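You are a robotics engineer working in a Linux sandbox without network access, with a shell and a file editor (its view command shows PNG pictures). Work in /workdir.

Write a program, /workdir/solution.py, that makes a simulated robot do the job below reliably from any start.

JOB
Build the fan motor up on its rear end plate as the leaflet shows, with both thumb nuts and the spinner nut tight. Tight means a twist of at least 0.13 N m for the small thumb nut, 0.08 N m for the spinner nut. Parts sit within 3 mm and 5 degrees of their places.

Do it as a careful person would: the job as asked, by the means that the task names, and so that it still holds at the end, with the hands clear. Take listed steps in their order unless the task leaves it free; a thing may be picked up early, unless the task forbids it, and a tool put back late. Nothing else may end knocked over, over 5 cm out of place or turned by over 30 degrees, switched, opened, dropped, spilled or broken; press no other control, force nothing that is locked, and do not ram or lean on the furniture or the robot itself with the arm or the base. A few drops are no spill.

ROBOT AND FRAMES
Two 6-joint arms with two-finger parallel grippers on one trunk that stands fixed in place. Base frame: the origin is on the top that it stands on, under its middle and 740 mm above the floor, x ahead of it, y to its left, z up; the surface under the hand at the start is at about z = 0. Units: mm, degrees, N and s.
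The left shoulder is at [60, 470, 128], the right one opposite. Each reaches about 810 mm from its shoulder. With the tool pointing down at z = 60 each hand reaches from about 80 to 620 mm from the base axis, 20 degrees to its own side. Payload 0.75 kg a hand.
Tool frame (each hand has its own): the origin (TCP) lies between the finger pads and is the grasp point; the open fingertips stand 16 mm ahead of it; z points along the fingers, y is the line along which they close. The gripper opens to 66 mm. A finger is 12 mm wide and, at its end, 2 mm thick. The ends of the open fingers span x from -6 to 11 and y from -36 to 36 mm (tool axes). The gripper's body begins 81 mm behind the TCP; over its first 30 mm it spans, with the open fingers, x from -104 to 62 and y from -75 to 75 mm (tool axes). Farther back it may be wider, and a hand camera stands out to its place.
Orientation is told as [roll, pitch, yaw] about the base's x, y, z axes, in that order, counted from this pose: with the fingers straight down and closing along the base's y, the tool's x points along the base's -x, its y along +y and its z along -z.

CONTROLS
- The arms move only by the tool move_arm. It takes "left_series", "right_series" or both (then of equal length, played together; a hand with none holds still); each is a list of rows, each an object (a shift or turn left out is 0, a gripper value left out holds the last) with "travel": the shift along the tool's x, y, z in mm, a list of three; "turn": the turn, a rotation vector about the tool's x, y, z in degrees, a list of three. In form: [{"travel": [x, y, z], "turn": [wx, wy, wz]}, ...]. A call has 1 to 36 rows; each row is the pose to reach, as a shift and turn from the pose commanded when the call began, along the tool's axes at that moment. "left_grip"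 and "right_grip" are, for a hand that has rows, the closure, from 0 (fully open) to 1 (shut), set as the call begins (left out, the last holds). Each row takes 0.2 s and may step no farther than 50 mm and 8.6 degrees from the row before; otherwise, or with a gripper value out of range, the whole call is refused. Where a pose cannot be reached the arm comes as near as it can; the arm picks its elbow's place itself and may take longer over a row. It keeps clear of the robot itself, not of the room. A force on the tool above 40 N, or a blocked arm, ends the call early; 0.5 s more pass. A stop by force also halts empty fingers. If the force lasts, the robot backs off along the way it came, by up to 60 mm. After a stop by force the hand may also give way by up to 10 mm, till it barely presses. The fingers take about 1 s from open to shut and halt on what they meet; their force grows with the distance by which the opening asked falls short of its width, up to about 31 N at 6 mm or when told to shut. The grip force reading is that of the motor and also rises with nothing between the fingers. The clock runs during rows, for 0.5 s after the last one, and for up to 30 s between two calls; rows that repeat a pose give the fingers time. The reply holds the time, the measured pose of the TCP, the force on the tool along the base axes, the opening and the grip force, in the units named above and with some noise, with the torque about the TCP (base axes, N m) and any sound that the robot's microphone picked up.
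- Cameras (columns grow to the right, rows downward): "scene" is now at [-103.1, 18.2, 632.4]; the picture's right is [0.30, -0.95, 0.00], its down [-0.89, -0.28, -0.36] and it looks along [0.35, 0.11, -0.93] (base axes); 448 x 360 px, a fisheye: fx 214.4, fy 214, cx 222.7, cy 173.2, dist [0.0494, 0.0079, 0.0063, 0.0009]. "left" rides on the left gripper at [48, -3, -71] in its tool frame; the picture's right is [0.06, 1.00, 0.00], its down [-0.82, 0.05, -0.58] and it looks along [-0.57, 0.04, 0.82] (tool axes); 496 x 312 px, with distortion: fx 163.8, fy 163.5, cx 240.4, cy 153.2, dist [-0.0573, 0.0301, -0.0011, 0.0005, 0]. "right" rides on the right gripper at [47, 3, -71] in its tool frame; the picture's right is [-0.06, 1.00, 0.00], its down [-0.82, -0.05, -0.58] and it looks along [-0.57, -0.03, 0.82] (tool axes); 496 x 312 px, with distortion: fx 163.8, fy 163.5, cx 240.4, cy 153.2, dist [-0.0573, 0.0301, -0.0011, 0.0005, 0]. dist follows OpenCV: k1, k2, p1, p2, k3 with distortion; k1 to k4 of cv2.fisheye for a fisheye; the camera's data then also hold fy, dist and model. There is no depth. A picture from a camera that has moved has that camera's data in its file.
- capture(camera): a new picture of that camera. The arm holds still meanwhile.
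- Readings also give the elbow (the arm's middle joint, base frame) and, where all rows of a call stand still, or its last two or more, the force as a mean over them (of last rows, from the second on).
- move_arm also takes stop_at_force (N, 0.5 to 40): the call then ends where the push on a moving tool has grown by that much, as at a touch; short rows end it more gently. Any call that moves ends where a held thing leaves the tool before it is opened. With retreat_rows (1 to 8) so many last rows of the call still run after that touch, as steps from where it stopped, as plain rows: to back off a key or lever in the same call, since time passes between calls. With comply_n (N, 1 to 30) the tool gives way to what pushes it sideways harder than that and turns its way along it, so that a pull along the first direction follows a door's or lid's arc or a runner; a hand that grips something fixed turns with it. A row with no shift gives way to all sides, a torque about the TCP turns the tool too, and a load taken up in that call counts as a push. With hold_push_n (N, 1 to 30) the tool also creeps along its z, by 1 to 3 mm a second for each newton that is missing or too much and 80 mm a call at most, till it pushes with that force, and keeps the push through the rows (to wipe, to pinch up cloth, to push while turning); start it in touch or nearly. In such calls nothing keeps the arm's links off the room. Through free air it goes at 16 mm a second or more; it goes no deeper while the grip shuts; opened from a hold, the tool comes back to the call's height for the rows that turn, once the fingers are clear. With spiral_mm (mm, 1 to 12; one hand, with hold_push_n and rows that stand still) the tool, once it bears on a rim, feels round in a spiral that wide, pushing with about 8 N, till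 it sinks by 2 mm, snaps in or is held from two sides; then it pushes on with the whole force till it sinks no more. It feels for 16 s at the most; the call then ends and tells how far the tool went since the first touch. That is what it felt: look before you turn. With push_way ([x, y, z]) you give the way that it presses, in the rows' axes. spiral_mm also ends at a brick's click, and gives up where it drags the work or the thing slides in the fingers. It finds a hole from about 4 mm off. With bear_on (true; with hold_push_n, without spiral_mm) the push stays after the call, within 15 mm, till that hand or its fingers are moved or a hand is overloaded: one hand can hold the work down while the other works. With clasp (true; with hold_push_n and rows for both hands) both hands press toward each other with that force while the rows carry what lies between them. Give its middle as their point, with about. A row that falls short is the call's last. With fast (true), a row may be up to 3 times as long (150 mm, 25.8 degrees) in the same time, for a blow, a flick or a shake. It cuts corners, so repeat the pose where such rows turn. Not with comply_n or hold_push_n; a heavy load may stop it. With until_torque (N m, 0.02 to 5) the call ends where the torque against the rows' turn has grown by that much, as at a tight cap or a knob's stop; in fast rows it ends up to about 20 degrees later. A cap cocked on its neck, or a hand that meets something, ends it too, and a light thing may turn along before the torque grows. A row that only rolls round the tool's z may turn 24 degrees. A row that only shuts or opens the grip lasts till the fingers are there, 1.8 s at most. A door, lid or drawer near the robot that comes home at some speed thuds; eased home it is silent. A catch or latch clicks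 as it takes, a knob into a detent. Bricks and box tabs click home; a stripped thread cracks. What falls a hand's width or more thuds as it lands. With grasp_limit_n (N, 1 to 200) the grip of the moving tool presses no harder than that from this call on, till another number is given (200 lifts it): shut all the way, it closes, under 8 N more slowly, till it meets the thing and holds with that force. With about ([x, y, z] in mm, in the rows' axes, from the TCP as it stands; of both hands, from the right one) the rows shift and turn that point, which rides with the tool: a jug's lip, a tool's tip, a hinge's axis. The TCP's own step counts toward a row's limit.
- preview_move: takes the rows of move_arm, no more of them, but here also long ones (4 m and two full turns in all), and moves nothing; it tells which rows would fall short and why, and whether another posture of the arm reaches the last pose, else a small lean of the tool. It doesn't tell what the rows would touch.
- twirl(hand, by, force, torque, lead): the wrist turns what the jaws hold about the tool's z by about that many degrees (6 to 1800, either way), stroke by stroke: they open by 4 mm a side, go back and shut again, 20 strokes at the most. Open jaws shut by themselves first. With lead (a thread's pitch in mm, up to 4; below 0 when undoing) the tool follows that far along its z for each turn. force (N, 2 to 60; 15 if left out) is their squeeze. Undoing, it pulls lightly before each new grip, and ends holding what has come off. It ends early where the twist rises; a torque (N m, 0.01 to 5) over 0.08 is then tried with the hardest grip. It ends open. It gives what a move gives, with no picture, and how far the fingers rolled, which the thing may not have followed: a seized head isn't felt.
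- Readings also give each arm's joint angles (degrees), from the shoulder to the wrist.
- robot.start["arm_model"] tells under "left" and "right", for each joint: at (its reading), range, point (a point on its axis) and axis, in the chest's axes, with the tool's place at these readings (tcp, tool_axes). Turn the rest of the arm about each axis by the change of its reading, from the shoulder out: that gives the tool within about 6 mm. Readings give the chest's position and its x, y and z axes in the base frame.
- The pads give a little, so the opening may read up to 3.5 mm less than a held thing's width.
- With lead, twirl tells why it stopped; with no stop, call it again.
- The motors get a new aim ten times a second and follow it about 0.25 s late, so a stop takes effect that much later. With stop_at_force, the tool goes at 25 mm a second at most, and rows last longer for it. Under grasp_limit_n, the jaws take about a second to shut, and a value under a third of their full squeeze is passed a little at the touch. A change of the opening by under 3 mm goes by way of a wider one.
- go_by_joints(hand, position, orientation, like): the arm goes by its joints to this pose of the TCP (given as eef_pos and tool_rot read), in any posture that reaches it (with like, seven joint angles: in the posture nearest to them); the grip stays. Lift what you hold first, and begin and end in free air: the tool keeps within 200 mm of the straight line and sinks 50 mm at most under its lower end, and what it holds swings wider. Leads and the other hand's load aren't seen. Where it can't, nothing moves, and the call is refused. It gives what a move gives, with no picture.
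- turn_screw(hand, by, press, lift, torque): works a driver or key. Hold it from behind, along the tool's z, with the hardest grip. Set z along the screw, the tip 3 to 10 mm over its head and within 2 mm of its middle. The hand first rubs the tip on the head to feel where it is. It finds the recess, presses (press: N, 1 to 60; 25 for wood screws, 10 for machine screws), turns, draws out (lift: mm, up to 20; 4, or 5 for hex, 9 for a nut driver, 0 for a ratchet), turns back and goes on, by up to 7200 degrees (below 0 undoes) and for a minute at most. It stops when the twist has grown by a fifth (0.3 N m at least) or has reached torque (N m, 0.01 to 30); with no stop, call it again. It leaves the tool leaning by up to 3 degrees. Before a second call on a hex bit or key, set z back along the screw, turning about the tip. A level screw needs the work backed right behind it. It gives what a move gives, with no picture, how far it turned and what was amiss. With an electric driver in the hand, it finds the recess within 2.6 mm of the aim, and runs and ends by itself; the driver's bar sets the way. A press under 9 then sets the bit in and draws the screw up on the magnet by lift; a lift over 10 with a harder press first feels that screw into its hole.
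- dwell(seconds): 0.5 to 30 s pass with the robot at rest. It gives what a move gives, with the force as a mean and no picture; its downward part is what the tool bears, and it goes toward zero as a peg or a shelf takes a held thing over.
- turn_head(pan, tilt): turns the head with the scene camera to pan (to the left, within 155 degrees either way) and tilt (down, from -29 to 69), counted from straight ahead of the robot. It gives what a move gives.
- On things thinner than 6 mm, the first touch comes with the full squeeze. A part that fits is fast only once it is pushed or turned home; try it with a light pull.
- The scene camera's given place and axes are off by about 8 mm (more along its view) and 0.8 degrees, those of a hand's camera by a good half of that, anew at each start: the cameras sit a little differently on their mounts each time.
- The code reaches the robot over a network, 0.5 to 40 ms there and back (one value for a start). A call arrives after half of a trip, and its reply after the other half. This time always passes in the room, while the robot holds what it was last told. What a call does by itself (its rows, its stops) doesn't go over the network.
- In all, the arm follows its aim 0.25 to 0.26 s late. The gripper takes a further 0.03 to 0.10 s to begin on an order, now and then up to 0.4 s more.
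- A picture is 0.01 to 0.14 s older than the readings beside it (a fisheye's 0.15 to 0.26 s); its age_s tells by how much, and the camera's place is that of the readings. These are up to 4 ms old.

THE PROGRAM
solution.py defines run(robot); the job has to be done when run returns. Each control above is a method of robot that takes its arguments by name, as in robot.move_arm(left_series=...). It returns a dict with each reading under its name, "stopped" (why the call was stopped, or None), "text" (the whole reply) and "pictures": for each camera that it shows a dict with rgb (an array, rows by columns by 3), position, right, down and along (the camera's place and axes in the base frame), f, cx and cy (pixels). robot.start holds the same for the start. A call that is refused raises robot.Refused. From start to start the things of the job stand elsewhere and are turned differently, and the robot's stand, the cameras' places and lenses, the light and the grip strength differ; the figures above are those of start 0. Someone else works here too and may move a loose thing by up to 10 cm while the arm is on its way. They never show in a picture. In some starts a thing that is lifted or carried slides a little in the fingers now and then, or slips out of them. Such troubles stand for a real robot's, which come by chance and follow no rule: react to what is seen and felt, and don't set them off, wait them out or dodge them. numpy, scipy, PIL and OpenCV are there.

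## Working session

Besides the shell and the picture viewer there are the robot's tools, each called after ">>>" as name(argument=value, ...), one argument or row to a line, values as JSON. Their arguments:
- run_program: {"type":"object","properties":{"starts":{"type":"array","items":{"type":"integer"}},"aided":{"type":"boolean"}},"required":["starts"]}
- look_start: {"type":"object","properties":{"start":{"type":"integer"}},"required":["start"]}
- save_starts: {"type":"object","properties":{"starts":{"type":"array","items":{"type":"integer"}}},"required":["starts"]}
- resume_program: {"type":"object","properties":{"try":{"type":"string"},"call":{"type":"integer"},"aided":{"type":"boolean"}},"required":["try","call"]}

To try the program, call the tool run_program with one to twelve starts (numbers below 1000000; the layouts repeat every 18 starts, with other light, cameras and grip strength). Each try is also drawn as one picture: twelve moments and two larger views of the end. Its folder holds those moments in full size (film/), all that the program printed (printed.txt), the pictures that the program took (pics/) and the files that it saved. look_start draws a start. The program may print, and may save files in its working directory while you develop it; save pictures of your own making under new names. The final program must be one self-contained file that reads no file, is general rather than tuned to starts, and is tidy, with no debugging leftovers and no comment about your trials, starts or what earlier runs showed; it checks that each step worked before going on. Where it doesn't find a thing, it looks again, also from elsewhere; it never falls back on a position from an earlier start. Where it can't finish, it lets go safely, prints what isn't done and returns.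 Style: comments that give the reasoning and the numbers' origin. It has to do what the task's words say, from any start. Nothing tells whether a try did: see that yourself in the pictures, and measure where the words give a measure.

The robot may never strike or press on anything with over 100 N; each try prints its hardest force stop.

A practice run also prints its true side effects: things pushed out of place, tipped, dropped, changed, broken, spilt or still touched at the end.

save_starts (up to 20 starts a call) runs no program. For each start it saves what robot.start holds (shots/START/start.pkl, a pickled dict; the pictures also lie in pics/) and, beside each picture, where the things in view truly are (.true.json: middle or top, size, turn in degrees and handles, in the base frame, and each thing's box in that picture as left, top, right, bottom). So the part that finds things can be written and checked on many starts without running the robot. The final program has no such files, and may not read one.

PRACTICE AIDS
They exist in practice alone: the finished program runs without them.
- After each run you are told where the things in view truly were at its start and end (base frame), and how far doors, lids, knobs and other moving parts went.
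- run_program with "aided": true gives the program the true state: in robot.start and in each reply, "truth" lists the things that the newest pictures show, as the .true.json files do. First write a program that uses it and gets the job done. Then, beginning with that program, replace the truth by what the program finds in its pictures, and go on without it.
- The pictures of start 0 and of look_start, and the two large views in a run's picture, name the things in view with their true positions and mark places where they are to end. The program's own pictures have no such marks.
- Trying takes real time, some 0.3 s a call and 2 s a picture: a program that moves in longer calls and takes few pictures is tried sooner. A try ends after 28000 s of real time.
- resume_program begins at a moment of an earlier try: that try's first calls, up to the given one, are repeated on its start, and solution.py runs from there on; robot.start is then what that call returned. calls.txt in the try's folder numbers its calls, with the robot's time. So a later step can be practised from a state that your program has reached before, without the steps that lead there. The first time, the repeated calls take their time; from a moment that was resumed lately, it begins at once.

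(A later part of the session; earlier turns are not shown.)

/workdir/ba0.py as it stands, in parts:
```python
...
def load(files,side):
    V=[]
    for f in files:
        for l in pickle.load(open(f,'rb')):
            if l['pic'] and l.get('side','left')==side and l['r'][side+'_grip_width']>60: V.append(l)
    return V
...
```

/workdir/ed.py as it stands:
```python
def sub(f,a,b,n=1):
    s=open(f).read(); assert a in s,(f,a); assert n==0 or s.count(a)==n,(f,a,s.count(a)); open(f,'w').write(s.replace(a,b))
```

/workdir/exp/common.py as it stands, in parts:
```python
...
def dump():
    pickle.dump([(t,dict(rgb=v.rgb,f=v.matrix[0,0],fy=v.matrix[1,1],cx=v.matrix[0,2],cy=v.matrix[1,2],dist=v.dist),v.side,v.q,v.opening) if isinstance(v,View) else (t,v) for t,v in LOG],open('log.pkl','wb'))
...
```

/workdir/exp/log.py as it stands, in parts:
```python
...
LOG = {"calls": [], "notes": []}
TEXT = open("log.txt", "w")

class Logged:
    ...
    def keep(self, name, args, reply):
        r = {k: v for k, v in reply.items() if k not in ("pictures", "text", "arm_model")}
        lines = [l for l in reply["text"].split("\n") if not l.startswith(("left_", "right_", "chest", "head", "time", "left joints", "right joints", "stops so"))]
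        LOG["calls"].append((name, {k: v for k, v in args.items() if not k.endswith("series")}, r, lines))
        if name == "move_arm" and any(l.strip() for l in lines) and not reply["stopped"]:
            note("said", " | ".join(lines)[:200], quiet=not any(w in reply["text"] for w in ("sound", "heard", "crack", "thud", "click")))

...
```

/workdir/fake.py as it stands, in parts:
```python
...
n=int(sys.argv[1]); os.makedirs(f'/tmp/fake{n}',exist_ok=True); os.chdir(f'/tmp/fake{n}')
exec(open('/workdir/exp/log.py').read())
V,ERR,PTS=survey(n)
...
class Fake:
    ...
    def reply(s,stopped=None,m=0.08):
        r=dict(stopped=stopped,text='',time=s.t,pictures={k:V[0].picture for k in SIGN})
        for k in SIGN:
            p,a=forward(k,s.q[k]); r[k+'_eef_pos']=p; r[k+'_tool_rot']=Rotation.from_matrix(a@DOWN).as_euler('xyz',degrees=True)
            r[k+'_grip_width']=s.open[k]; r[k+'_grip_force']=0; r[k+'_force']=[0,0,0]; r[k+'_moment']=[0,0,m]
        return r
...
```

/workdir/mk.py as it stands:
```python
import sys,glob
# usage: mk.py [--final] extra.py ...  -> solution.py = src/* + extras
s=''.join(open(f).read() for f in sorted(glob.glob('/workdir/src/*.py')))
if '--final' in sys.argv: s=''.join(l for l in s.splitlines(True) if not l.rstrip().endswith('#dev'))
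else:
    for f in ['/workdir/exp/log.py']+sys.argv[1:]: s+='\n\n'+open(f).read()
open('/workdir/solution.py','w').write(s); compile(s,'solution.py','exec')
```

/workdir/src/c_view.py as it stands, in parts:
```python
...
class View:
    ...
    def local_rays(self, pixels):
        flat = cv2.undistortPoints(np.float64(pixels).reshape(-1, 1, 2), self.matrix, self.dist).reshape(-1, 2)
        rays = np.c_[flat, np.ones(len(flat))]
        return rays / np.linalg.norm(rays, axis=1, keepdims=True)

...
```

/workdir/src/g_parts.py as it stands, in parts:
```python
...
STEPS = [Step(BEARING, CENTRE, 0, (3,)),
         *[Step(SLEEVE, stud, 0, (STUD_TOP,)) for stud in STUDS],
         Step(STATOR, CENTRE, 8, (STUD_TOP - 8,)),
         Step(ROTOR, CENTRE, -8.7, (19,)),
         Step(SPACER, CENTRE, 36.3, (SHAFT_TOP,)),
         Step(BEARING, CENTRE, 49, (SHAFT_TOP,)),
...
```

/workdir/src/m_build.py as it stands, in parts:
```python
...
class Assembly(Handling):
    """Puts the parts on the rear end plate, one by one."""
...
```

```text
truly, at the end (base frame, mm): motor bearing middle [269.0, 239.0, 21.0], turned -103.0 degrees; motor bearing middle [281.0, 292.0, 21.0], turned -103.0 degrees; stud sleeve middle [326.0, 187.0, 8.0], turned 74.0 degrees; stud sleeve middle [341.0, 278.0, 8.0], turned 139.0 degrees; stud sleeve middle [272.0, 167.0, 8.0], turned 2.0 degrees; wound stator middle [215.0, 112.0, 18.0], turned 167.0 degrees; motor rotor middle [102.0, 52.0, 64.0], turned -39.0 degrees; shaft spacer middle [212.0, 253.0, 7.0], turned 17.0 degrees; front end plate middle [420.0, 116.0, 10.0], turned -83.0 degrees; fibre washer middle [433.0, 253.0, 18.0], turned -92.0 degrees; fibre washer middle [397.0, 254.0, 18.0], turned -92.0 degrees; drive collar middle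 [142.0, 122.0, 5.0], turned -132.0 degrees; fan impeller middle [404.0, -61.0, 11.0], turned 105.0 degrees; small thumb nut middle [299.0, -170.0, 7.0], turned -2.0 degrees; small thumb nut middle [262.0, -165.0, 7.0], turned -44.0 degrees; spinner nut middle [206.0, 45.0, 12.0], turned -7.0 degrees
Traceback (most recent call last):
  File "solution.py", line 1793, in run
    job.build()
    ~~~~~~~~~^^
  File "solution.py", line 1761, in build
    self.first_survey()
    ~~~~~~~~~~~~~~~~~^^
  File "solution.py", line 1271, in first_survey
    views = self.look_from(range(len(LOOKOUTS)))
  File "solution.py", line 1263, in look_from
    note("survey", number, quiet=True)  #dev
    ~~~~^^^^^^^^^^^^^^^^^^^^^^^^^^^^^^
  File "solution.py", line 1851, in note
    call, now = len(LOG["calls"]) - 1, LOG["calls"][-1][2]["time"]
                                       ~~~~~~~~~~~~~~~~~~~^^^^^^^^
KeyError: 'time'

During handling of the above exception, another exception occurred:

Traceback (most recent call last):
  File "solution.py", line 1797, in run
    except Exception: note("CRASH", traceback.format_exc()); print(traceback.format_exc()[-600:])  #dev
                      ~~~~^^^^^^^^^^^^^^^^^^^^^^^^^^^^^^^^^
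  File "solution.py", line 1851, in note
    call, now = len(LOG["calls"]) - 1, LOG["calls"][-1][2]["time"]
                                       ~~~~~~~~~~~~~~~~~~~^^^^^^^^
KeyError: 'time'

start 6: the program crashed; ended at 6 s after 3 calls; force stops 0; side effects: none; picture: runs/021_start6/film.png
truly, at the start (base frame, mm): motor bearing middle [213.0, 39.0, 21.0], turned -97.0 degrees; motor bearing middle [219.0, 92.0, 21.0], turned -97.0 degrees; stud sleeve middle [195.0, -46.0, 8.0], turned -32.0 degrees; stud sleeve middle [367.0, 74.0, 8.0], turned 15.0 degrees; stud sleeve middle [218.0, 198.0, 8.0], turned 127.0 degrees; wound stator middle [319.0, 254.0, 18.0], turned 161.0 degrees; motor rotor middle [365.0, -1.0, 64.0], turned -67.0 degrees; shaft spacer middle [241.0, 294.0, 7.0], turned 65.0 degrees; front end plate middle [174.0, -77.0, 19.0], turned -159.0 degrees; fibre washer middle [428.0, 220.0, 18.0], turned -90.0 degrees; fibre washer middle [392.0, 220.0, 18.0], turned -90.0 degrees; drive collar middle [176.0, -184.0, 5.0], turned 67.0 degrees; fan impeller middle [389.0, -131.0, 11.0], turned -95.0 degrees; small thumb nut middle [172.0, -92.0, 7.0], turned -78.0 degrees; spinner nut middle [525.0, -217.0, 12.0], turned 7.0 degrees; rotor block middle [275.0, -95.0, 13.0], turned -90.0 degrees
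truly, at the end (base frame, mm): motor bearing middle [213.0, 39.0, 21.0], turned -97.0 degrees; motor bearing middle [219.0, 92.0, 21.0], turned -97.0 degrees; stud sleeve middle [367.0, 74.0, 8.0], turned 15.0 degrees; stud sleeve middle [218.0, 198.0, 8.0], turned 127.0 degrees; wound stator middle [319.0, 254.0, 18.0], turned 161.0 degrees; motor rotor middle [365.0, -1.0, 64.0], turned -67.0 degrees; shaft spacer middle [241.0, 294.0, 7.0], turned 65.0 degrees; front end plate middle [174.0, -77.0, 19.0], turned -159.0 degrees; fibre washer middle [392.0, 220.0, 18.0], turned -90.0 degrees; drive collar middle [176.0, -184.0, 5.0], turned 67.0 degrees; fan impeller middle [389.0, -131.0, 11.0], turned -95.0 degrees; small thumb nut middle [159.0, -141.0, 7.0], turned -178.0 degrees; spinner nut middle [525.0, -217.0, 12.0], turned 7.0 degrees; wide wedge middle [261.0, -384.0, 26.0], turned -90.0 degrees; wide wedge middle [297.0, -384.0, 26.0], turned -90.0 degrees; wide wedge middle [261.0, -346.0, 26.0], turned -90.0 degrees
Traceback (most recent call last):
  File "solution.py", line 1793, in run
    job.build()
    ~~~~~~~~~^^
  File "solution.py", line 1761, in build
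    self.first_survey()
    ~~~~~~~~~~~~~~~~~^^
  File "solution.py", line 1271, in first_survey
    views = self.look_from(range(len(LOOKOUTS)))
  File "solution.py", line 1263, in look_from
    note("survey", number, quiet=True)  #dev
    ~~~~^^^^^^^^^^^^^^^^^^^^^^^^^^^^^^
  File "solution.py", line 1851, in note
    call, now = len(LOG["calls"]) - 1, LOG["calls"][-1][2]["time"]
                                       ~~~~~~~~~~~~~~~~~~~^^^^^^^^
KeyError: 'time'

During handling of the above exception, another exception occurred:

Traceback (most recent call last):
  File "solution.py", line 1797, in run
    except Exception: note("CRASH", traceback.format_exc()); print(traceback.format_exc()[-600:])  #dev
                      ~~~~^^^^^^^^^^^^^^^^^^^^^^^^^^^^^^^^^
  File "solution.py", line 1851, in note
    call, now = len(LOG["calls"]) - 1, LOG["calls"][-1][2]["time"]
                                       ~~~~~~~~~~~~~~~~~~~^^^^^^^^
KeyError: 'time'

start 9: the program crashed; ended at 4 s after 3 calls; force stops 0; side effects: none; picture: runs/021_start9/film.png
truly, at the start (base frame, mm): motor bearing middle [337.0, 159.0, 21.0], turned -93.0 degrees; motor bearing middle [339.0, 213.0, 21.0], turned -93.0 degrees; stud sleeve middle [194.0, 53.0, 8.0], turned 18.0 degrees; stud sleeve middle [239.0, 246.0, 8.0], turned 147.0 degrees; stud sleeve middle [278.0, 263.0, 8.0], turned 122.0 degrees; wound stator middle [139.0, 130.0, 18.0], turned 169.0 degrees; motor rotor middle [246.0, 88.0, 64.0], turned -133.0 degrees; shaft spacer middle [363.0, 60.0, 7.0], turned -114.0 degrees; front end plate middle [442.0, 264.0, 23.0], turned 113.0 degrees; fan impeller middle [389.0, -45.0, 11.0], turned -89.0 degrees; small thumb nut middle [246.0,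 157.0, 7.0], turned 146.0 degrees; small thumb nut middle [460.0, 90.0, 7.0], turned -58.0 degrees; spinner nut middle [147.0, -191.0, 12.0], turned -163.0 degrees; parts rest middle [441.0, 232.0, 9.0], turned -90.0 degrees; bearing rest middle [338.0, 186.0, 9.0], turned -93.0 degrees; wide wedge middle [261.0, -296.0, 26.0], turned -90.0 degrees
truly, at the end (base frame, mm): motor bearing middle [337.0, 159.0, 21.0], turned -93.0 degrees; motor bearing middle [339.0, 213.0, 21.0], turned -93.0 degrees; stud sleeve middle [194.0, 53.0, 8.0], turned 18.0 degrees; stud sleeve middle [239.0, 246.0, 8.0], turned 147.0 degrees; stud sleeve middle [278.0, 263.0, 8.0], turned 122.0 degrees; wound stator middle [139.0, 130.0, 18.0], turned 169.0 degrees; motor rotor middle [246.0, 88.0, 64.0], turned -133.0 degrees; shaft spacer middle [363.0, 60.0, 7.0], turned -114.0 degrees; front end plate middle [442.0, 264.0, 23.0], turned 113.0 degrees; drive collar middle [131.0, 36.0, 5.0], turned 74.0 degrees; fan impeller middle [389.0, -45.0, 11.0], turned -89.0 degrees; small thumb nut middle [246.0, 157.0, 7.0], turned 146.0 degrees; spinner nut middle [147.0, -191.0, 12.0], turned -163.0 degrees; wide wedge middle [261.0, -334.0, 26.0], turned -90.0 degrees; wide wedge middle [297.0, -334.0, 26.0], turned -90.0 degrees; wide wedge middle [333.0, -334.0, 26.0], turned -90.0 degrees
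Traceback (most recent call last):
  File "solution.py", line 1793, in run
    job.build()
    ~~~~~~~~~^^
  File "solution.py", line 1761, in build
    self.first_survey()
    ~~~~~~~~~~~~~~~~~^^
  File "solution.py", line 1271, in first_survey
    views = self.look_from(range(len(LOOKOUTS)))
  File "solution.py", line 1263, in look_from
    note("survey", number, quiet=True)  #dev
    ~~~~^^^^^^^^^^^^^^^^^^^^^^^^^^^^^^
  File "solution.py", line 1851, in note
    call, now = len(LOG["calls"]) - 1, LOG["calls"][-1][2]["time"]
                                       ~~~~~~~~~~~~~~~~~~~^^^^^^^^
KeyError: 'time'

During handling of the above exception, another exception occurred:

Traceback (most recent call last):
  File "solution.py", line 1797, in run
    except Exception: note("CRASH", traceback.format_exc()); print(traceback.format_exc()[-600:])  #dev
                      ~~~~^^^^^^^^^^^^^^^^^^^^^^^^^^^^^^^^^
  File "solution.py", line 1851, in note
    call, now = len(LOG["calls"]) - 1, LOG["calls"][-1][2]["time"]
                                       ~~~~~~~~~~~~~~~~~~~^^^^^^^^
KeyError: 'time'

start 10: the program crashed; ended at 5 s after 3 calls; force stops 0; side effects: none; picture: runs/021_start10/film.png
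truly, at the start (base frame, mm): motor bearing middle [272.0, 215.0, 21.0], turned -90.0 degrees; motor bearing middle [271.0, 269.0, 21.0], turned -90.0 degrees; stud sleeve middle [389.0, 40.0, 8.0], turned -24.0 degrees; stud sleeve middle [439.0, 97.0, 8.0], turned -8.0 degrees; stud sleeve middle [261.0, 17.0, 8.0], turned 79.0 degrees; wound stator middle [62.0, 206.0, 18.0], turned 86.0 degrees; motor rotor middle [183.0, 80.0, 64.0], turned 33.0 degrees; shaft spacer middle [445.0, 62.0, 7.0], turned -43.0 degrees; front end plate middle [359.0, 293.0, 22.0], turned 78.0 degrees; drive collar middle [387.0, 128.0, 5.0], turned 84.0 degrees; fan impeller middle [395.0, -72.0, 11.0], turned -84.0 degrees; small thumb nut middle [218.0, -64.0, 7.0], turned 164.0 degrees; small thumb nut middle [292.0, -244.0, 7.0], turned -12.0 degrees; spinner nut middle [146.0, -97.0, 12.0], turned 180.0 degrees; wide wedge middle [297.0, -334.0, 26.0], turned -90.0 degrees; wide wedge middle [333.0, -334.0, 26.0], turned -90.0 degrees
truly, at the end (base frame, mm): motor bearing middle [272.0, 215.0, 21.0], turned -90.0 degrees; motor bearing middle [271.0, 269.0, 21.0], turned -90.0 degrees; stud sleeve middle [389.0, 40.0, 8.0], turned -24.0 degrees; stud sleeve middle [288.0, 350.0, 8.0], turned 26.0 degrees; stud sleeve middle [439.0, 97.0, 8.0], turned -8.0 degrees; stud sleeve middle [261.0, 17.0, 8.0], turned 79.0 degrees; wound stator middle [62.0, 206.0, 18.0], turned 86.0 degrees; motor rotor middle [183.0, 80.0, 64.0], turned 33.0 degrees; shaft spacer middle [445.0, 62.0, 7.0], turned -43.0 degrees; front end plate middle [359.0, 293.0, 22.0], turned 78.0 degrees; fibre washer middle [381.0, 343.0, 18.0], turned -72.0 degrees; drive collar middle [387.0, 128.0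, 5.0], turned 84.0 degrees; fan impeller middle [395.0, -72.0, 11.0], turned -84.0 degrees; small thumb nut middle [218.0, -64.0, 7.0], turned 164.0 degrees; small thumb nut middle [292.0, -244.0, 7.0], turned -12.0 degrees; spinner nut middle [146.0, -97.0, 12.0], turned 180.0 degrees
Traceback (most recent call last):
  File "solution.py", line 1793, in run
    job.build()
    ~~~~~~~~~^^
  File "solution.py", line 1761, in build
    self.first_survey()
    ~~~~~~~~~~~~~~~~~^^
  File "solution.py", line 1271, in first_survey
    views = self.look_from(range(len(LOOKOUTS)))
  File "solution.py", line 1263, in look_from
    note("survey", number, quiet=True)  #dev
    ~~~~^^^^^^^^^^^^^^^^^^^^^^^^^^^^^^
  File "solution.py", line 1851, in note
    call, now = len(LOG["calls"]) - 1, LOG["calls"][-1][2]["time"]
                                       ~~~~~~~~~~~~~~~~~~~^^^^^^^^
KeyError: 'time'

During handling of the above exception, another exception occurred:

Traceback (most recent call last):
  File "solution.py", line 1797, in run
    except Exception: note("CRASH", traceback.format_exc()); print(traceback.format_exc()[-600:])  #dev
                      ~~~~^^^^^^^^^^^^^^^^^^^^^^^^^^^^^^^^^
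  File "solution.py", line 1851, in note
    call, now = len(LOG["calls"]) - 1, LOG["calls"][-1][2]["time"]
                                       ~~~~~~~~~~~~~~~~~~~^^^^^^^^
KeyError: 'time'

start 12: the program crashed; ended at 4 s after 3 calls; force stops 0; side effects: none; picture: runs/021_start12/film.png
truly, at the start (base frame, mm): stud sleeve middle [209.0, 440.0, 8.0], turned 118.0 degrees; stud sleeve middle [354.0, 116.0, 8.0], turned 58.0 degrees; wound stator middle [105.0, 328.0, 18.0], turned -76.0 degrees; motor rotor middle [40.0, -122.0, 64.0], turned -164.0 degrees; front end plate middle [282.0, 309.0, 5.0], turned -166.0 degrees; fibre washer middle [384.0, 278.0, 18.0], turned -80.0 degrees; fibre washer middle [348.0, 272.0, 18.0], turned -80.0 degrees; fan impeller middle [250.0, -165.0, 11.0], turned 109.0 degrees; small thumb nut middle [300.0, -37.0, 7.0], turned 95.0 degrees; spinner nut middle [239.0, 171.0, 12.0], turned -17.0 degrees; stator leaflet middle [509.0, -490.0, 133.0], turned -90.0 degrees; parts rest middle [375.0, 226.0, 9.0], turned -80.0 degrees; wide wedge middle [211.0, -334.0, 26.0], turned -90.0 degrees; wide wedge block middle [265.0, -315.0, 9.0], turned -90.0 degrees; wide wedge middle [211.0, -296.0, 26.0], turned -90.0 degrees; bearing rest middle [85.0, 186.0, 9.0], turned -114.0 degrees
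truly, at the end (base frame, mm): stud sleeve middle [209.0, 440.0, 8.0], turned 118.0 degrees; stud sleeve middle [512.0, 305.0, 8.0], turned 173.0 degrees; stud sleeve middle [354.0, 116.0, 8.0], turned 58.0 degrees; wound stator middle [105.0, 328.0, 18.0], turned -76.0 degrees; motor rotor middle [40.0, -122.0, 64.0], turned -164.0 degrees; shaft spacer middle [169.0, 288.0, 7.0], turned 116.0 degrees; front end plate middle [282.0, 309.0, 5.0], turned -166.0 degrees; fibre washer middle [348.0, 272.0, 18.0], turned -80.0 degrees; fan impeller middle [250.0, -165.0, 11.0], turned 109.0 degrees; small thumb nut middle [159.0, 165.0, 7.0], turned 58.0 degrees; small thumb nut middle [300.0, -37.0, 7.0], turned 95.0 degrees; spinner nut middle [239.0, 171.0, 12.0], turned -17.0 degrees; wide wedge middle [247.0, -334.0, 26.0], turned -90.0 degrees; wide wedge middle [283.0, -334.0, 26.0], turned -90.0 degrees; wide wedge middle [319.0, -334.0, 26.0], turned -90.0 degrees; wide wedge middle [247.0, -296.0, 26.0], turned -90.0 degrees
Traceback (most recent call last):
  File "solution.py", line 1793, in run
    job.build()
    ~~~~~~~~~^^
  File "solution.py", line 1761, in build
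    self.first_survey()
    ~~~~~~~~~~~~~~~~~^^
  File "solution.py", line 1271, in first_survey
    views = self.look_from(range(len(LOOKOUTS)))
  File "solution.py", line 1263, in look_from
    note("survey", number, quiet=True)  #dev
    ~~~~^^^^^^^^^^^^^^^^^^^^^^^^^^^^^^
  File "solution.py", line 1851, in note
    call, now = len(LOG["calls"]) - 1, LOG["calls"][-1][2]["time"]
                                       ~~~~~~~~~~~~~~~~~~~^^^^^^^^
KeyError: 'time'

During handling of the above exception, another exception occurred:

Traceback (most recent call last):
  File "solution.py", line 1797, in run
    except Exception: note("CRASH", traceback.format_exc()); print(traceback.format_exc()[-600:])  #dev
                      ~~~~^^^^^^^^^^^^^^^^^^^^^^^^^^^^^^^^^
  File "solution.py", line 1851, in note
    call, now = len(LOG["calls"]) - 1, LOG["calls"][-1][2]["time"]
                                       ~~~~~~~~~~~~~~~~~~~^^^^^^^^
KeyError: 'time'

start 13: the program crashed; ended at 6 s after 3 calls; force stops 0; side effects: none; picture: runs/021_start13/film.png
truly, at the start (base frame, mm): motor bearing middle [276.0, 199.0, 21.0], turned -67.0 degrees; motor bearing middle [255.0, 249.0, 21.0], turned -67.0 degrees; stud sleeve middle [211.0, 6.0, 8.0], turned -15.0 degrees; stud sleeve middle [377.0, 52.0, 8.0], turned 34.0 degrees; wound stator middle [108.0, 101.0, 18.0], turned -44.0 degrees; motor rotor middle [151.0, -335.0, 64.0], turned -1.0 degrees; front end plate middle [361.0, 333.0, 5.0], turned 178.0 degrees; fibre washer middle [381.0, 222.0, 18.0], turned -94.0 degrees; fibre washer middle [345.0, 224.0, 18.0], turned -94.0 degrees; drive collar middle [329.0, -24.0, 5.0], turned -171.0 degrees; fan impeller middle [335.0, -125.0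, 11.0], turned -84.0 degrees; small thumb nut middle [229.0, -168.0, 7.0], turned -162.0 degrees; spinner nut middle [346.0, -277.0, 12.0], turned 178.0 degrees; parts rest middle [360.0, 173.0, 9.0], turned -94.0 degrees; bearing rest middle [266.0, 224.0, 9.0], turned -67.0 degrees; rotor block middle [225.0, -95.0, 13.0], turned -90.0 degrees
truly, at the end (base frame, mm): motor bearing middle [276.0, 199.0, 21.0], turned -67.0 degrees; motor bearing middle [255.0, 249.0, 21.0], turned -67.0 degrees; stud sleeve middle [211.0, 6.0, 8.0], turned -15.0 degrees; stud sleeve middle [168.0, -87.0, 8.0], turned 135.0 degrees; stud sleeve middle [377.0, 52.0, 8.0], turned 34.0 degrees; wound stator middle [108.0, 101.0, 18.0], turned -44.0 degrees; motor rotor middle [151.0, -335.0, 64.0], turned -1.0 degrees; front end plate middle [361.0, 333.0, 5.0], turned 178.0 degrees; fibre washer middle [381.0, 222.0, 18.0], turned -94.0 degrees; fibre washer middle [345.0, 224.0, 18.0], turned -94.0 degrees; drive collar middle [329.0, -24.0, 5.0], turned -171.0 degrees; fan impeller middle [335.0, -125.0, 11.0], turned -84.0 degrees; small thumb nut middle [229.0, -168.0, 7.0], turned -162.0 degrees; spinner nut middle [346.0, -277.0, 12.0], turned 178.0 degrees; wide wedge middle [247.0, -384.0, 26.0], turned -90.0 degrees; wide wedge middle [283.0, -384.0, 26.0], turned -90.0 degrees
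Traceback (most recent call last):
  File "solution.py", line 1793, in run
    job.build()
    ~~~~~~~~~^^
  File "solution.py", line 1761, in build
    self.first_survey()
    ~~~~~~~~~~~~~~~~~^^
  File "solution.py", line 1271, in first_survey
    views = self.look_from(range(len(LOOKOUTS)))
  File "solution.py", line 1263, in look_from
    note("survey", number, quiet=True)  #dev
    ~~~~^^^^^^^^^^^^^^^^^^^^^^^^^^^^^^
  File "solution.py", line 1851, in note
    call, now = len(LOG["calls"]) - 1, LOG["calls"][-1][2]["time"]
                                       ~~~~~~~~~~~~~~~~~~~^^^^^^^^
KeyError: 'time'

During handling of the above exception, another exception occurred:

Traceback (most recent call last):
  File "solution.py", line 1797, in run
    except Exception: note("CRASH", traceback.format_exc()); print(traceback.format_exc()[-600:])  #dev
                      ~~~~^^^^^^^^^^^^^^^^^^^^^^^^^^^^^^^^^
  File "solution.py", line 1851, in note
    call, now = len(LOG["calls"]) - 1, LOG["calls"][-1][2]["time"]
                                       ~~~~~~~~~~~~~~~~~~~^^^^^^^^
KeyError: 'time'

start 14: the program crashed; ended at 6 s after 3 calls; force stops 0; side effects: none; picture: runs/021_start14/film.png
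truly, at the start (base frame, mm): motor bearing middle [186.0, 132.0, 21.0], turned -84.0 degrees; motor bearing middle [180.0, 185.0, 21.0], turned -84.0 degrees; stud sleeve middle [433.0, 300.0, 8.0], turned -93.0 degrees; stud sleeve middle [127.0, -49.0, 8.0], turned -177.0 degrees; stud sleeve middle [268.0, 235.0, 8.0], turned 143.0 degrees; stud sleeve middle [187.0, 277.0, 8.0], turned -53.0 degrees; wound stator middle [283.0, 322.0, 18.0], turned -153.0 degrees; motor rotor middle [210.0, 69.0, 64.0], turned -62.0 degrees; front end plate middle [342.0, 150.0, 9.0], turned -65.0 degrees; fibre washer middle [363.0, 105.0, 18.0], turned -64.0 degrees; fibre washer middle [331.0, 89.0, 18.0], turned -64.0 degrees; drive collar middle [263.0, 139.0, 5.0], turned -147.0 degrees; fan impeller middle [336.0, -139.0, 11.0], turned -87.0 degrees; small thumb nut middle [29.0, -157.0, 7.0], turned -138.0 degrees; small thumb nut middle [280.0, -42.0, 7.0], turned -4.0 degrees; spinner nut middle [194.0, -3.0, 12.0], turned 96.0 degrees
truly, at the end (base frame, mm): motor bearing middle [186.0, 132.0, 21.0], turned -84.0 degrees; motor bearing middle [180.0, 185.0, 21.0], turned -84.0 degrees; stud sleeve middle [433.0, 300.0, 8.0], turned -93.0 degrees; stud sleeve middle [268.0, 235.0, 8.0], turned 143.0 degrees; stud sleeve middle [187.0, 277.0, 8.0], turned -53.0 degrees; wound stator middle [283.0, 322.0, 18.0], turned -153.0 degrees; motor rotor middle [210.0, 69.0, 64.0], turned -62.0 degrees; front end plate middle [342.0, 150.0, 9.0], turned -65.0 degrees; fibre washer middle [363.0, 105.0, 18.0], turned -64.0 degrees; fibre washer middle [331.0, 89.0, 18.0], turned -64.0 degrees; drive collar middle [263.0, 139.0, 5.0], turned -147.0 degrees; fan impeller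 middle [336.0, -139.0, 11.0], turned -87.0 degrees; small thumb nut middle [29.0, -157.0, 7.0], turned -138.0 degrees; small thumb nut middle [280.0, -42.0, 7.0], turned -4.0 degrees; spinner nut middle [194.0, -3.0, 12.0], turned 96.0 degrees; wide wedge middle [247.0, -384.0, 26.0], turned -90.0 degrees
Traceback (most recent call last):
  File "solution.py", line 1793, in run
    job.build()
    ~~~~~~~~~^^
  File "solution.py", line 1761, in build
    self.first_survey()
    ~~~~~~~~~~~~~~~~~^^
  File "solution.py", line 1271, in first_survey
    views = self.look_from(range(len(LOOKOUTS)))
  File "solution.py", line 1263, in look_from
    note("survey", number, quiet=True)  #dev
    ~~~~^^^^^^^^^^^^^^^^^^^^^^^^^^^^^^
  File "solution.py", line 1851, in note
    call, now = len(LOG["calls"]) - 1, LOG["calls"][-1][2]["time"]
                                       ~~~~~~~~~~~~~~~~~~~^^^^^^^^
KeyError: 'time'

During handling of the above exception, another exception occurred:

Traceback (most recent call last):
  File "solution.py", line 1797, in run
    except Exception: note("CRASH", traceback.format_exc()); print(traceback.format_exc()[-600:])  #dev
                      ~~~~^^^^^^^^^^^^^^^^^^^^^^^^^^^^^^^^^
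  File "solution.py", line 1851, in note
    call, now = len(LOG["calls"]) - 1, LOG["calls"][-1][2]["time"]
                                       ~~~~~~~~~~~~~~~~~~~^^^^^^^^
KeyError: 'time'

start 16: the program crashed; ended at 6 s after 3 calls; force stops 0; side effects: none; picture: runs/021_start16/film.png
truly, at the start (base frame, mm): motor bearing middle [224.0, 163.0, 21.0], turned -64.0 degrees; motor bearing middle [200.0, 212.0, 21.0], turned -64.0 degrees; stud sleeve middle [204.0, 99.0, 8.0], turned 54.0 degrees; stud sleeve middle [191.0, -31.0, 8.0], turned -2.0 degrees; stud sleeve middle [313.0, 112.0, 8.0], turned 3.0 degrees; stud sleeve middle [397.0, 102.0, 8.0], turned 60.0 degrees; wound stator middle [169.0, 33.0, 18.0], turned 50.0 degrees; motor rotor middle [133.0, 238.0, 64.0], turned 51.0 degrees; shaft spacer middle [215.0, 292.0, 7.0], turned -19.0 degrees; front end plate middle [337.0, 308.0, 15.0], turned 132.0 degrees; fibre washer middle [350.0, 278.0, 20.0], turned -78.0 degrees; fibre washer middle [315.0, 269.0, 18.0], turned -77.0 degrees; drive collar middle [431.0, -47.0, 5.0], turned -31.0 degrees; fan impeller middle [372.0, -165.0, 11.0], turned -119.0 degrees; small thumb nut middle [238.0, -37.0, 7.0], turned 140.0 degrees; spinner nut middle [386.0, 47.0, 12.0], turned 105.0 degrees
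truly, at the end (base frame, mm): motor bearing middle [224.0, 163.0, 21.0], turned -64.0 degrees; motor bearing middle [200.0, 212.0, 21.0], turned -64.0 degrees; stud sleeve middle [204.0, 99.0, 8.0], turned 54.0 degrees; stud sleeve middle [191.0, -31.0, 8.0], turned -2.0 degrees; stud sleeve middle [313.0, 112.0, 8.0], turned 3.0 degrees; stud sleeve middle [397.0, 102.0, 8.0], turned 60.0 degrees; wound stator middle [169.0, 33.0, 18.0], turned 50.0 degrees; motor rotor middle [133.0, 238.0, 64.0], turned 51.0 degrees; shaft spacer middle [215.0, 292.0, 7.0], turned -19.0 degrees; front end plate middle [337.0, 308.0, 15.0], turned 132.0 degrees; fibre washer middle [315.0, 269.0, 18.0], turned -77.0 degrees; drive collar middle [431.0, -47.0, 5.0], turned -31.0 degrees; fan impeller middle [372.0, -165.0, 11.0], turned -119.0 degrees; small thumb nut middle [144.0, 123.0, 7.0], turned 109.0 degrees; small thumb nut middle [238.0, -37.0, 7.0], turned 140.0 degrees; spinner nut middle [386.0, 47.0, 12.0], turned 105.0 degrees
Traceback (most recent call last):
  File "solution.py", line 1793, in run
    job.build()
    ~~~~~~~~~^^
  File "solution.py", line 1761, in build
    self.first_survey()
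    ~~~~~~~~~~~~~~~~~^^
  File "solution.py", line 1271, in first_survey
    views = self.look_from(range(len(LOOKOUTS)))
  File "solution.py", line 1263, in look_from
    note("survey", number, quiet=True)  #dev
    ~~~~^^^^^^^^^^^^^^^^^^^^^^^^^^^^^^
  File "solution.py", line 1851, in note
    call, now = len(LOG["calls"]) - 1, LOG["calls"][-1][2]["time"]
                                       ~~~~~~~~~~~~~~~~~~~^^^^^^^^
KeyError: 'time'

During handling of the above exception, another exception occurred:

Traceback (most recent call last):
  File "solution.py", line 1797, in run
    except Exception: note("CRASH", traceback.format_exc()); print(traceback.format_exc()[-600:])  #dev
                      ~~~~^^^^^^^^^^^^^^^^^^^^^^^^^^^^^^^^^
  File "solution.py", line 1851, in note
    call, now = len(LOG["calls"]) - 1, LOG["calls"][-1][2]["time"]
                                       ~~~~~~~~~~~~~~~~~~~^^^^^^^^
KeyError: 'time'

start 17: the program crashed; ended at 4 s after 3 calls; force stops 0; side effects: none; picture: runs/021_start17/film.png
truly, at the start (base frame, mm): motor bearing middle [225.0, 133.0, 21.0], turned -69.0 degrees; motor bearing middle [205.0, 183.0, 21.0], turned -69.0 degrees; stud sleeve middle [148.0, 172.0, 8.0], turned -28.0 degrees; stud sleeve middle [440.0, 87.0, 8.0], turned 171.0 degrees; stud sleeve middle [291.0, 9.0, 8.0], turned 9.0 degrees; stud sleeve middle [256.0, 295.0, 8.0], turned -125.0 degrees; wound stator middle [178.0, 327.0, 18.0], turned -128.0 degrees; motor rotor middle [297.0, 215.0, 64.0], turned -175.0 degrees; shaft spacer middle [254.0, 363.0, 7.0], turned 112.0 degrees; front end plate middle [394.0, 294.0, 24.0], turned 21.0 degrees; drive collar middle [145.0, 107.0, 5.0], turned -7.0 degrees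; fan impeller middle [389.0, -126.0, 11.0], turned -78.0 degrees; small thumb nut middle [255.0, 9.0, 7.0], turned 172.0 degrees; spinner nut middle [140.0, -111.0, 12.0], turned 105.0 degrees; narrow wedge middle [297.0, -646.0, 26.0], turned -90.0 degrees; stator leaflet middle [559.0, -490.0, 133.0], turned -90.0 degrees
truly, at the end (base frame, mm): motor bearing middle [225.0, 133.0, 21.0], turned -69.0 degrees; motor bearing middle [205.0, 183.0, 21.0], turned -69.0 degrees; stud sleeve middle [148.0, 172.0, 8.0], turned -28.0 degrees; stud sleeve middle [291.0, 9.0, 8.0], turned 9.0 degrees; stud sleeve middle [256.0, 295.0, 8.0], turned -125.0 degrees; wound stator middle [178.0, 327.0, 18.0], turned -128.0 degrees; motor rotor middle [297.0, 215.0, 64.0], turned -175.0 degrees; shaft spacer middle [254.0, 363.0, 7.0], turned 112.0 degrees; front end plate middle [394.0, 294.0, 24.0], turned 21.0 degrees; drive collar middle [145.0, 107.0, 5.0], turned -7.0 degrees; fan impeller middle [389.0, -126.0, 11.0], turned -78.0 degrees; small thumb nut middle [255.0, 9.0, 7.0], turned 172.0 degrees; small thumb nut middle [109.0, 41.0, 7.0], turned 144.0 degrees; spinner nut middle [140.0, -111.0, 12.0], turned 105.0 degrees; wide wedge middle [261.0, -334.0, 26.0], turned -90.0 degrees; wide wedge middle [297.0, -334.0, 26.0], turned -90.0 degrees
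Traceback (most recent call last):
  File "solution.py", line 1793, in run
    job.build()
    ~~~~~~~~~^^
  File "solution.py", line 1761, in build
    self.first_survey()
    ~~~~~~~~~~~~~~~~~^^
  File "solution.py", line 1271, in first_survey
    views = self.look_from(range(len(LOOKOUTS)))
  File "solution.py", line 1263, in look_from
    note("survey", number, quiet=True)  #dev
    ~~~~^^^^^^^^^^^^^^^^^^^^^^^^^^^^^^
  File "solution.py", line 1851, in note
    call, now = len(LOG["calls"]) - 1, LOG["calls"][-1][2]["time"]
                                       ~~~~~~~~~~~~~~~~~~~^^^^^^^^
KeyError: 'time'

During handling of the above exception, another exception occurred:

Traceback (most recent call last):
  File "solution.py", line 1797, in run
    except Exception: note("CRASH", traceback.format_exc()); print(traceback.format_exc()[-600:])  #dev
                      ~~~~^^^^^^^^^^^^^^^^^^^^^^^^^^^^^^^^^
  File "solution.py", line 1851, in note
    call, now = len(LOG["calls"]) - 1, LOG["calls"][-1][2]["time"]
                                       ~~~~~~~~~~~~~~~~~~~^^^^^^^^
KeyError: 'time'
```

```bash
cd /workdir && python - <<'E'
from ed import sub
f='exp/log.py'
sub(f,'''        lines = [l for l in reply["text"].split''','''        NOW[0] = reply.get("time", NOW[0])
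        lines = [l for l in reply.get("text", "").split''')
sub(f,'and not reply["stopped"]:','and not reply.get("stopped"):')
sub(f,'LOG["calls"][-1][2]["time"]','NOW[0]')
sub(f,'TEXT = open','NOW = [0]\nTEXT = open')
open('exp/short.py','w').write('del STEPS[2:]\nSTEPS_ALL=None\n')
E
cat > exp/short.py <<'E'
_attempt = Assembly.attempt
def attempt(self, step):
    if step is STEPS[1]:
        raise KeyboardInterrupt
    _attempt(self, step)
def run_short(robot, run=run):
    try: run(robot)
    except KeyboardInterrupt: pickle.dump(LOG, open("log.pkl", "wb"))
Assembly.attempt = attempt
run = run_short
E
python mk.py exp/short.py
cat /tmp/fa.txt /tmp/fb.txt | grep -v "took a twist" | sed 's/np.float64//g' | sed "s/('thumb nut[^:]*: ([-0-9.]*), //g;s/('spinner nut[^:]*: ([-0-9.]*),\? \?//g;s/('[a-z ]*', 'at seat[^:]*: ([-0-9.]*), //g"
```

```text
12 time 1338 calls 888 cpu 84 near: {}
Trying again, as there is no free spot for the impeller.
hidden impeller
0 time 1420 calls 943 cpu 74 near: {('bearing', 'seen', 'left'): (-1.1), }
2 time 1463 calls 958 cpu 96 near: {('stator', 'seen', 'left'): (-2.7), ('stator', 'shut', 'left'): (0.9), }
hidden thumb nut
6 time 1482 calls 976 cpu 98 near: {}
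10 time 1358 calls 907 cpu 78 near: {}
Trying again, as there is no free spot for the impeller.
hidden impeller
13 time 1418 calls 931 cpu 100 near: {}
4 time 1438 calls 951 cpu 88 near: {}
^^^^^^^^^^^^^^^^^^^^^^^^^^
  File "/workdir/src/h_arm.py", line 111, in rest
    self.send([{"travel": [0, 0, 0]}] * rows, **options)
    ~~~~~~~~~^^^^^^^^^^^^^^^^^^^^^^^^^^^^^^^^^^^^^^^^^^^
  File "/workdir/src/h_arm.py", line 68, in send
    self.read(self.robot.move_arm(**options))
              ~~~~~~~~~~~~~~~~~~~^^^^^^^^^^^
  File "<string>", line 22, in call
  File "/workdir/fake.py", line 49, in move_arm
    p,a=arm.errors.tool(s.q[k]); h=arm.held.out_of(p+a@TIP,a); st=STEP[0]
                                   ^^^^^^^^^^^^^^^
AttributeError: 'NoneType' object has no attribute 'out_of'

9 time 651 calls 442 cpu 88 near: {('red spacer', 'at seat', 'left'): (0.6)}
^^^^^^^^^^^^^^^^^^^^^^^^^^
  File "/workdir/src/h_arm.py", line 111, in rest
    self.send([{"travel": [0, 0, 0]}] * rows, **options)
    ~~~~~~~~~^^^^^^^^^^^^^^^^^^^^^^^^^^^^^^^^^^^^^^^^^^^
  File "/workdir/src/h_arm.py", line 68, in send
    self.read(self.robot.move_arm(**options))
              ~~~~~~~~~~~~~~~~~~~^^^^^^^^^^^
  File "<string>", line 22, in call
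  File "/workdir/fake.py", line 49, in move_arm
    p,a=arm.errors.tool(s.q[k]); h=arm.held.out_of(p+a@TIP,a); st=STEP[0]
                                   ^^^^^^^^^^^^^^^
AttributeError: 'NoneType' object has no attribute 'out_of'

14 time 650 calls 451 cpu 97 near: {('bearing', 'press', 'left'): (-1.6), ('washer', 'press', 'left'): (-1.6), ('washer', 'at seat', 'left'): (-1.6)}
^^^^^^^^^^^^^^^^^^^^^^^^^^
  File "/workdir/src/h_arm.py", line 111, in rest
    self.send([{"travel": [0, 0, 0]}] * rows, **options)
    ~~~~~~~~~^^^^^^^^^^^^^^^^^^^^^^^^^^^^^^^^^^^^^^^^^^^
  File "/workdir/src/h_arm.py", line 68, in send
    self.read(self.robot.move_arm(**options))
              ~~~~~~~~~~~~~~~~~~~^^^^^^^^^^^
  File "<string>", line 22, in call
  File "/workdir/fake.py", line 49, in move_arm
    p,a=arm.errors.tool(s.q[k]); h=arm.held.out_of(p+a@TIP,a); st=STEP[0]
                                   ^^^^^^^^^^^^^^^
AttributeError: 'NoneType' object has no attribute 'out_of'

17 time 514 calls 362 cpu 72 near: {('red spacer', 'at seat', 'left'): (-0.4)}
```

>>> run_program(
  starts=[1],
  aided=true,
)

```text
start 1: the program ran to its end; ended at 288 s after 162 calls; force stops 0; side effects: none; picture: runs/022_start1/film.png
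truly, at the start (base frame, mm): motor bearing middle [256.0, 190.0, 21.0], turned -78.0 degrees; motor bearing middle [246.0, 243.0, 21.0], turned -78.0 degrees; stud sleeve middle [293.0, -113.0, 8.0], turned 32.0 degrees; stud sleeve middle [303.0, 238.0, 8.0], turned -110.0 degrees; stud sleeve middle [171.0, -12.0, 8.0], turned 135.0 degrees; stud sleeve middle [403.0, 63.0, 8.0], turned -2.0 degrees; wound stator middle [233.0, 408.0, 18.0], turned 82.0 degrees; motor rotor middle [172.0, 173.0, 64.0], turned -126.0 degrees; shaft spacer middle [460.0, 46.0, 7.0], turned 66.0 degrees; front end plate middle [244.0, 116.0, 9.0], turned -172.0 degrees; fibre washer middle [449.0, 275.0, 18.0], turned -118.0 degrees; fibre washer middle [418.0, 292.0, 18.0], turned -118.0 degrees; drive collar middle [182.0, -146.0, 5.0], turned 83.0 degrees; fan impeller middle [392.0, -91.0, 11.0], turned 106.0 degrees; small thumb nut middle [236.0, 23.0, 7.0], turned 53.0 degrees; small thumb nut middle [218.0, -117.0, 7.0], turned -163.0 degrees
truly, at the end (base frame, mm): motor bearing middle [310.0, 80.0, 34.0], turned -48.0 degrees; stud sleeve middle [293.0, -113.0, 8.0], turned 32.0 degrees; stud sleeve middle [303.0, 238.0, 8.0], turned -110.0 degrees; stud sleeve middle [171.0, -12.0, 8.0], turned 135.0 degrees; stud sleeve middle [403.0, 63.0, 8.0], turned -2.0 degrees; wound stator middle [233.0, 408.0, 18.0], turned 82.0 degrees; motor rotor middle [172.0, 173.0, 64.0], turned -126.0 degrees; shaft spacer middle [460.0, 46.0, 7.0], turned 66.0 degrees; front end plate middle [159.0, 84.0, 5.0], turned 119.0 degrees; fibre washer middle [449.0, 275.0, 18.0], turned -118.0 degrees; fibre washer middle [418.0, 292.0, 18.0], turned -118.0 degrees; drive collar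 middle [182.0, -146.0, 5.0], turned 83.0 degrees; fan impeller middle [392.0, -91.0, 11.0], turned 106.0 degrees; small thumb nut middle [236.0, 23.0, 7.0], turned 53.0 degrees; small thumb nut middle [218.0, -117.0, 7.0], turned -163.0 degrees; spinner nut middle [113.0, -5.0, 12.0], turned -34.0 degrees
```

```bash
cd /workdir; grep -v '^\.' runs/022_start1/log.txt | cut -c1-700; python - <<'E'
import pickle
L=pickle.load(open('/workdir/runs/022_start1/log.pkl','rb'))
c=[x for x in L['calls'] if x[0]=='capture'][-1]; print(c[2].keys(), c[3]); t=c[2]['truth']; print(type(t), (t if isinstance(t,list) else t['things'])[0])
E
for n in 9 14 17; do grep -E "found" /tmp/fake$n/log.txt | head -1| grep -o "washer([^)]*):[0-9.]*" | tr '\n' ' '; echo; done; grep -E "pick|set down" /tmp/fake2/log.txt | head -8; grep -E "pick|set down" /tmp/fake0/log.txt | head -4
```

```text
82 106s found stator(227.9 411.2 0.0 y173):0.56 impeller(393.1 -86.1 0.0):0.75 rotor(169.6 174.3 0.0):0.50 plate(243.7 118.6 6.0 y99 t8.3):0.82 nut(235.9 25.2 0.0):0.83 spinner(113.2 -3.7 0.0):0.81 collar(183.6 -143.8 0.0):0.79 nut(219.9 -114.4 0.0):0.73 sleeve(401.6 67.4 0.0):0.68 sleeve(294.1 -109.6 0.0):0.67 sleeve(171.0 -10.2 0.0):0.67 washer(446.0 281.6 17.0):0.67 washer(413.7 297.9 17.0):0.66 sleeve(300.3 241.7 0.0):0.65 spacer(460.1 51.7 0.0):0.60 bearing(242.4 245.8 17.0):0.55 bearing(254.3 193.1 17.0):0.53
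90 154s fixture plate(309.1 83.6 30.3 y1)
90 154s fixture plate(309.0 83.5 30.8 y1) 0.68
90 154s STEP bearing
90 154s pick plate(243.7 118.6 6.0 y99 t8.3) left yaw 9 lean 8 room 5.4 merit 4.9 open 66
95 164s seen plate(243.8 119.0 6.0 y98 t7.5) [ 0.15  0.44 -0.03] 0.77 0.72 0.43
102 176s shut [ 0.33 -0.7  -1.05] 57.40 30.30
104 178s held plate(0.1 0.0 -1.4 y90) [0.15 0.18 0.16] 0.61 57.40
104 178s set down plate(160.0 80.0 1.7 y30) 11.91
107 185s held plate(0.2 0.2 -1.2 y90) [-0.23  0.06  0.25] 0.61 57.40
111 191s down plate(159.4 84.4 2.1 y30 t1.0)
132 226s found [243.65 118.57   5.98] stator(227.9 411.2 0.0 y173):0.56 impeller(393.1 -86.1 0.0):0.75 rotor(169.6 174.1 0.0):0.54 plate(158.5 84.9 1.7 y30):0.83 nut(235.7 25.0 0.0):0.81 spinner(113.2 -3.7 0.0):0.81 collar(183.6 -143.8 0.0):0.79 nut(219.9 -114.4 0.0):0.73 sleeve(401.6 67.4 0.0):0.68 sleeve(294.1 -109.6 0.0):0.67 sleeve(171.0 -10.2 0.0):0.67 washer(446.0 281.6 17.0):0.67 washer(413.7 297.9 17.0):0.66 sleeve(300.3 241.7 0.0):0.65 spacer(460.1 51.7 0.0):0.60 bearing(254.1 192.9 17.0):0.56 bearing(242.4 245.7 17.0):0.56
132 226s pick bearing(254.1 192.9 17.0) left yaw -75 lean 0 room 7.9 merit 1.2 open 38
137 251s seen bearing(254.8 192.4 17.0) [ 0.66 -0.52 -0.01] 0.74 0.76 2.41
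144 262s shut [-1.36 -0.14 -1.63] 20.90 30.70
146 264s held bearing(-0.2 0.0 2.2) [-0.62  0.28 -0.  ] 0.90 20.90
148 268s held bearing(-0.8 0.3 2.2 t0.7) [ 0.   -0.23  0.02] 0.51 20.90
153 278s over [-0.35  0.71  0.19]
157 282s at seat [ 0.66 -0.77  1.7 ] 
162 288s inspect bearing [-1.04 -1.61 -0.17] 0.30 0.74 0.60 1.70
162 288s STEP sleeve
dict_keys(['stopped', 'taken', 'truth']) ['taken']
<class 'list'> {'name': 'motor bearing', 'centre': [310.0, 80.0, 34.0], 'size': [22.0, 22.0, 7.0], 'yaw': -48.0, 'tilt': 0, 'foot_top_z': [30.0, 37.0]}
washer(390.5 -408.0 17.0):0.43 washer(275.9 -408.0 17.0):0.37 
washer(363.7 105.6 17.0):0.70 washer(331.5 89.6 17.0):0.65 
washer(204.2 -418.8 0.0):0.36 
90 123s pick bearing(249.1 180.1 17.0) left yaw -105 lean 0 room 33.8 merit 6.1 open 38
111 149s pick sleeve(261.2 62.4 0.0) left yaw 0 lean 12 room 3.3 merit -10.3 open 28
123 164s set down sleeve(160.0 0.0 0.0) 11.07
131 180s pick sleeve(160.0 0.0 0.0) left yaw -90 lean 0 room 11.7 merit 9.3 open 28
153 216s pick sleeve(400.9 78.3 0.0) left yaw -90 lean 0 room 21.2 merit 9.3 open 28
175 250s pick spinner(253.2 17.6 0.0) left yaw 180 lean 0 room 3.2 merit 0.6 open 40
187 267s set down spinner(190.0 -60.0 0.0) 11.89
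195 280s pick stator(387.0 6.3 0.0 y154) left yaw 154 lean 0 room 8.7 merit 5.9 open 66
90 123s pick plate(373.0 105.1 6.4 y52 t6.9) left yaw -128 lean 7 room -0.9 merit -2.9 open 66
101 134s set down plate(150.0 240.0 1.7 y120) 11.93
129 180s pick bearing(120.7 87.9 17.0) left yaw -90 lean 0 room 24.2 merit -0.1 open 38
151 212s pick sleeve(172.0 81.9 0.0) left yaw -75 lean 0 room 32.1 merit 10.0 open 28
```

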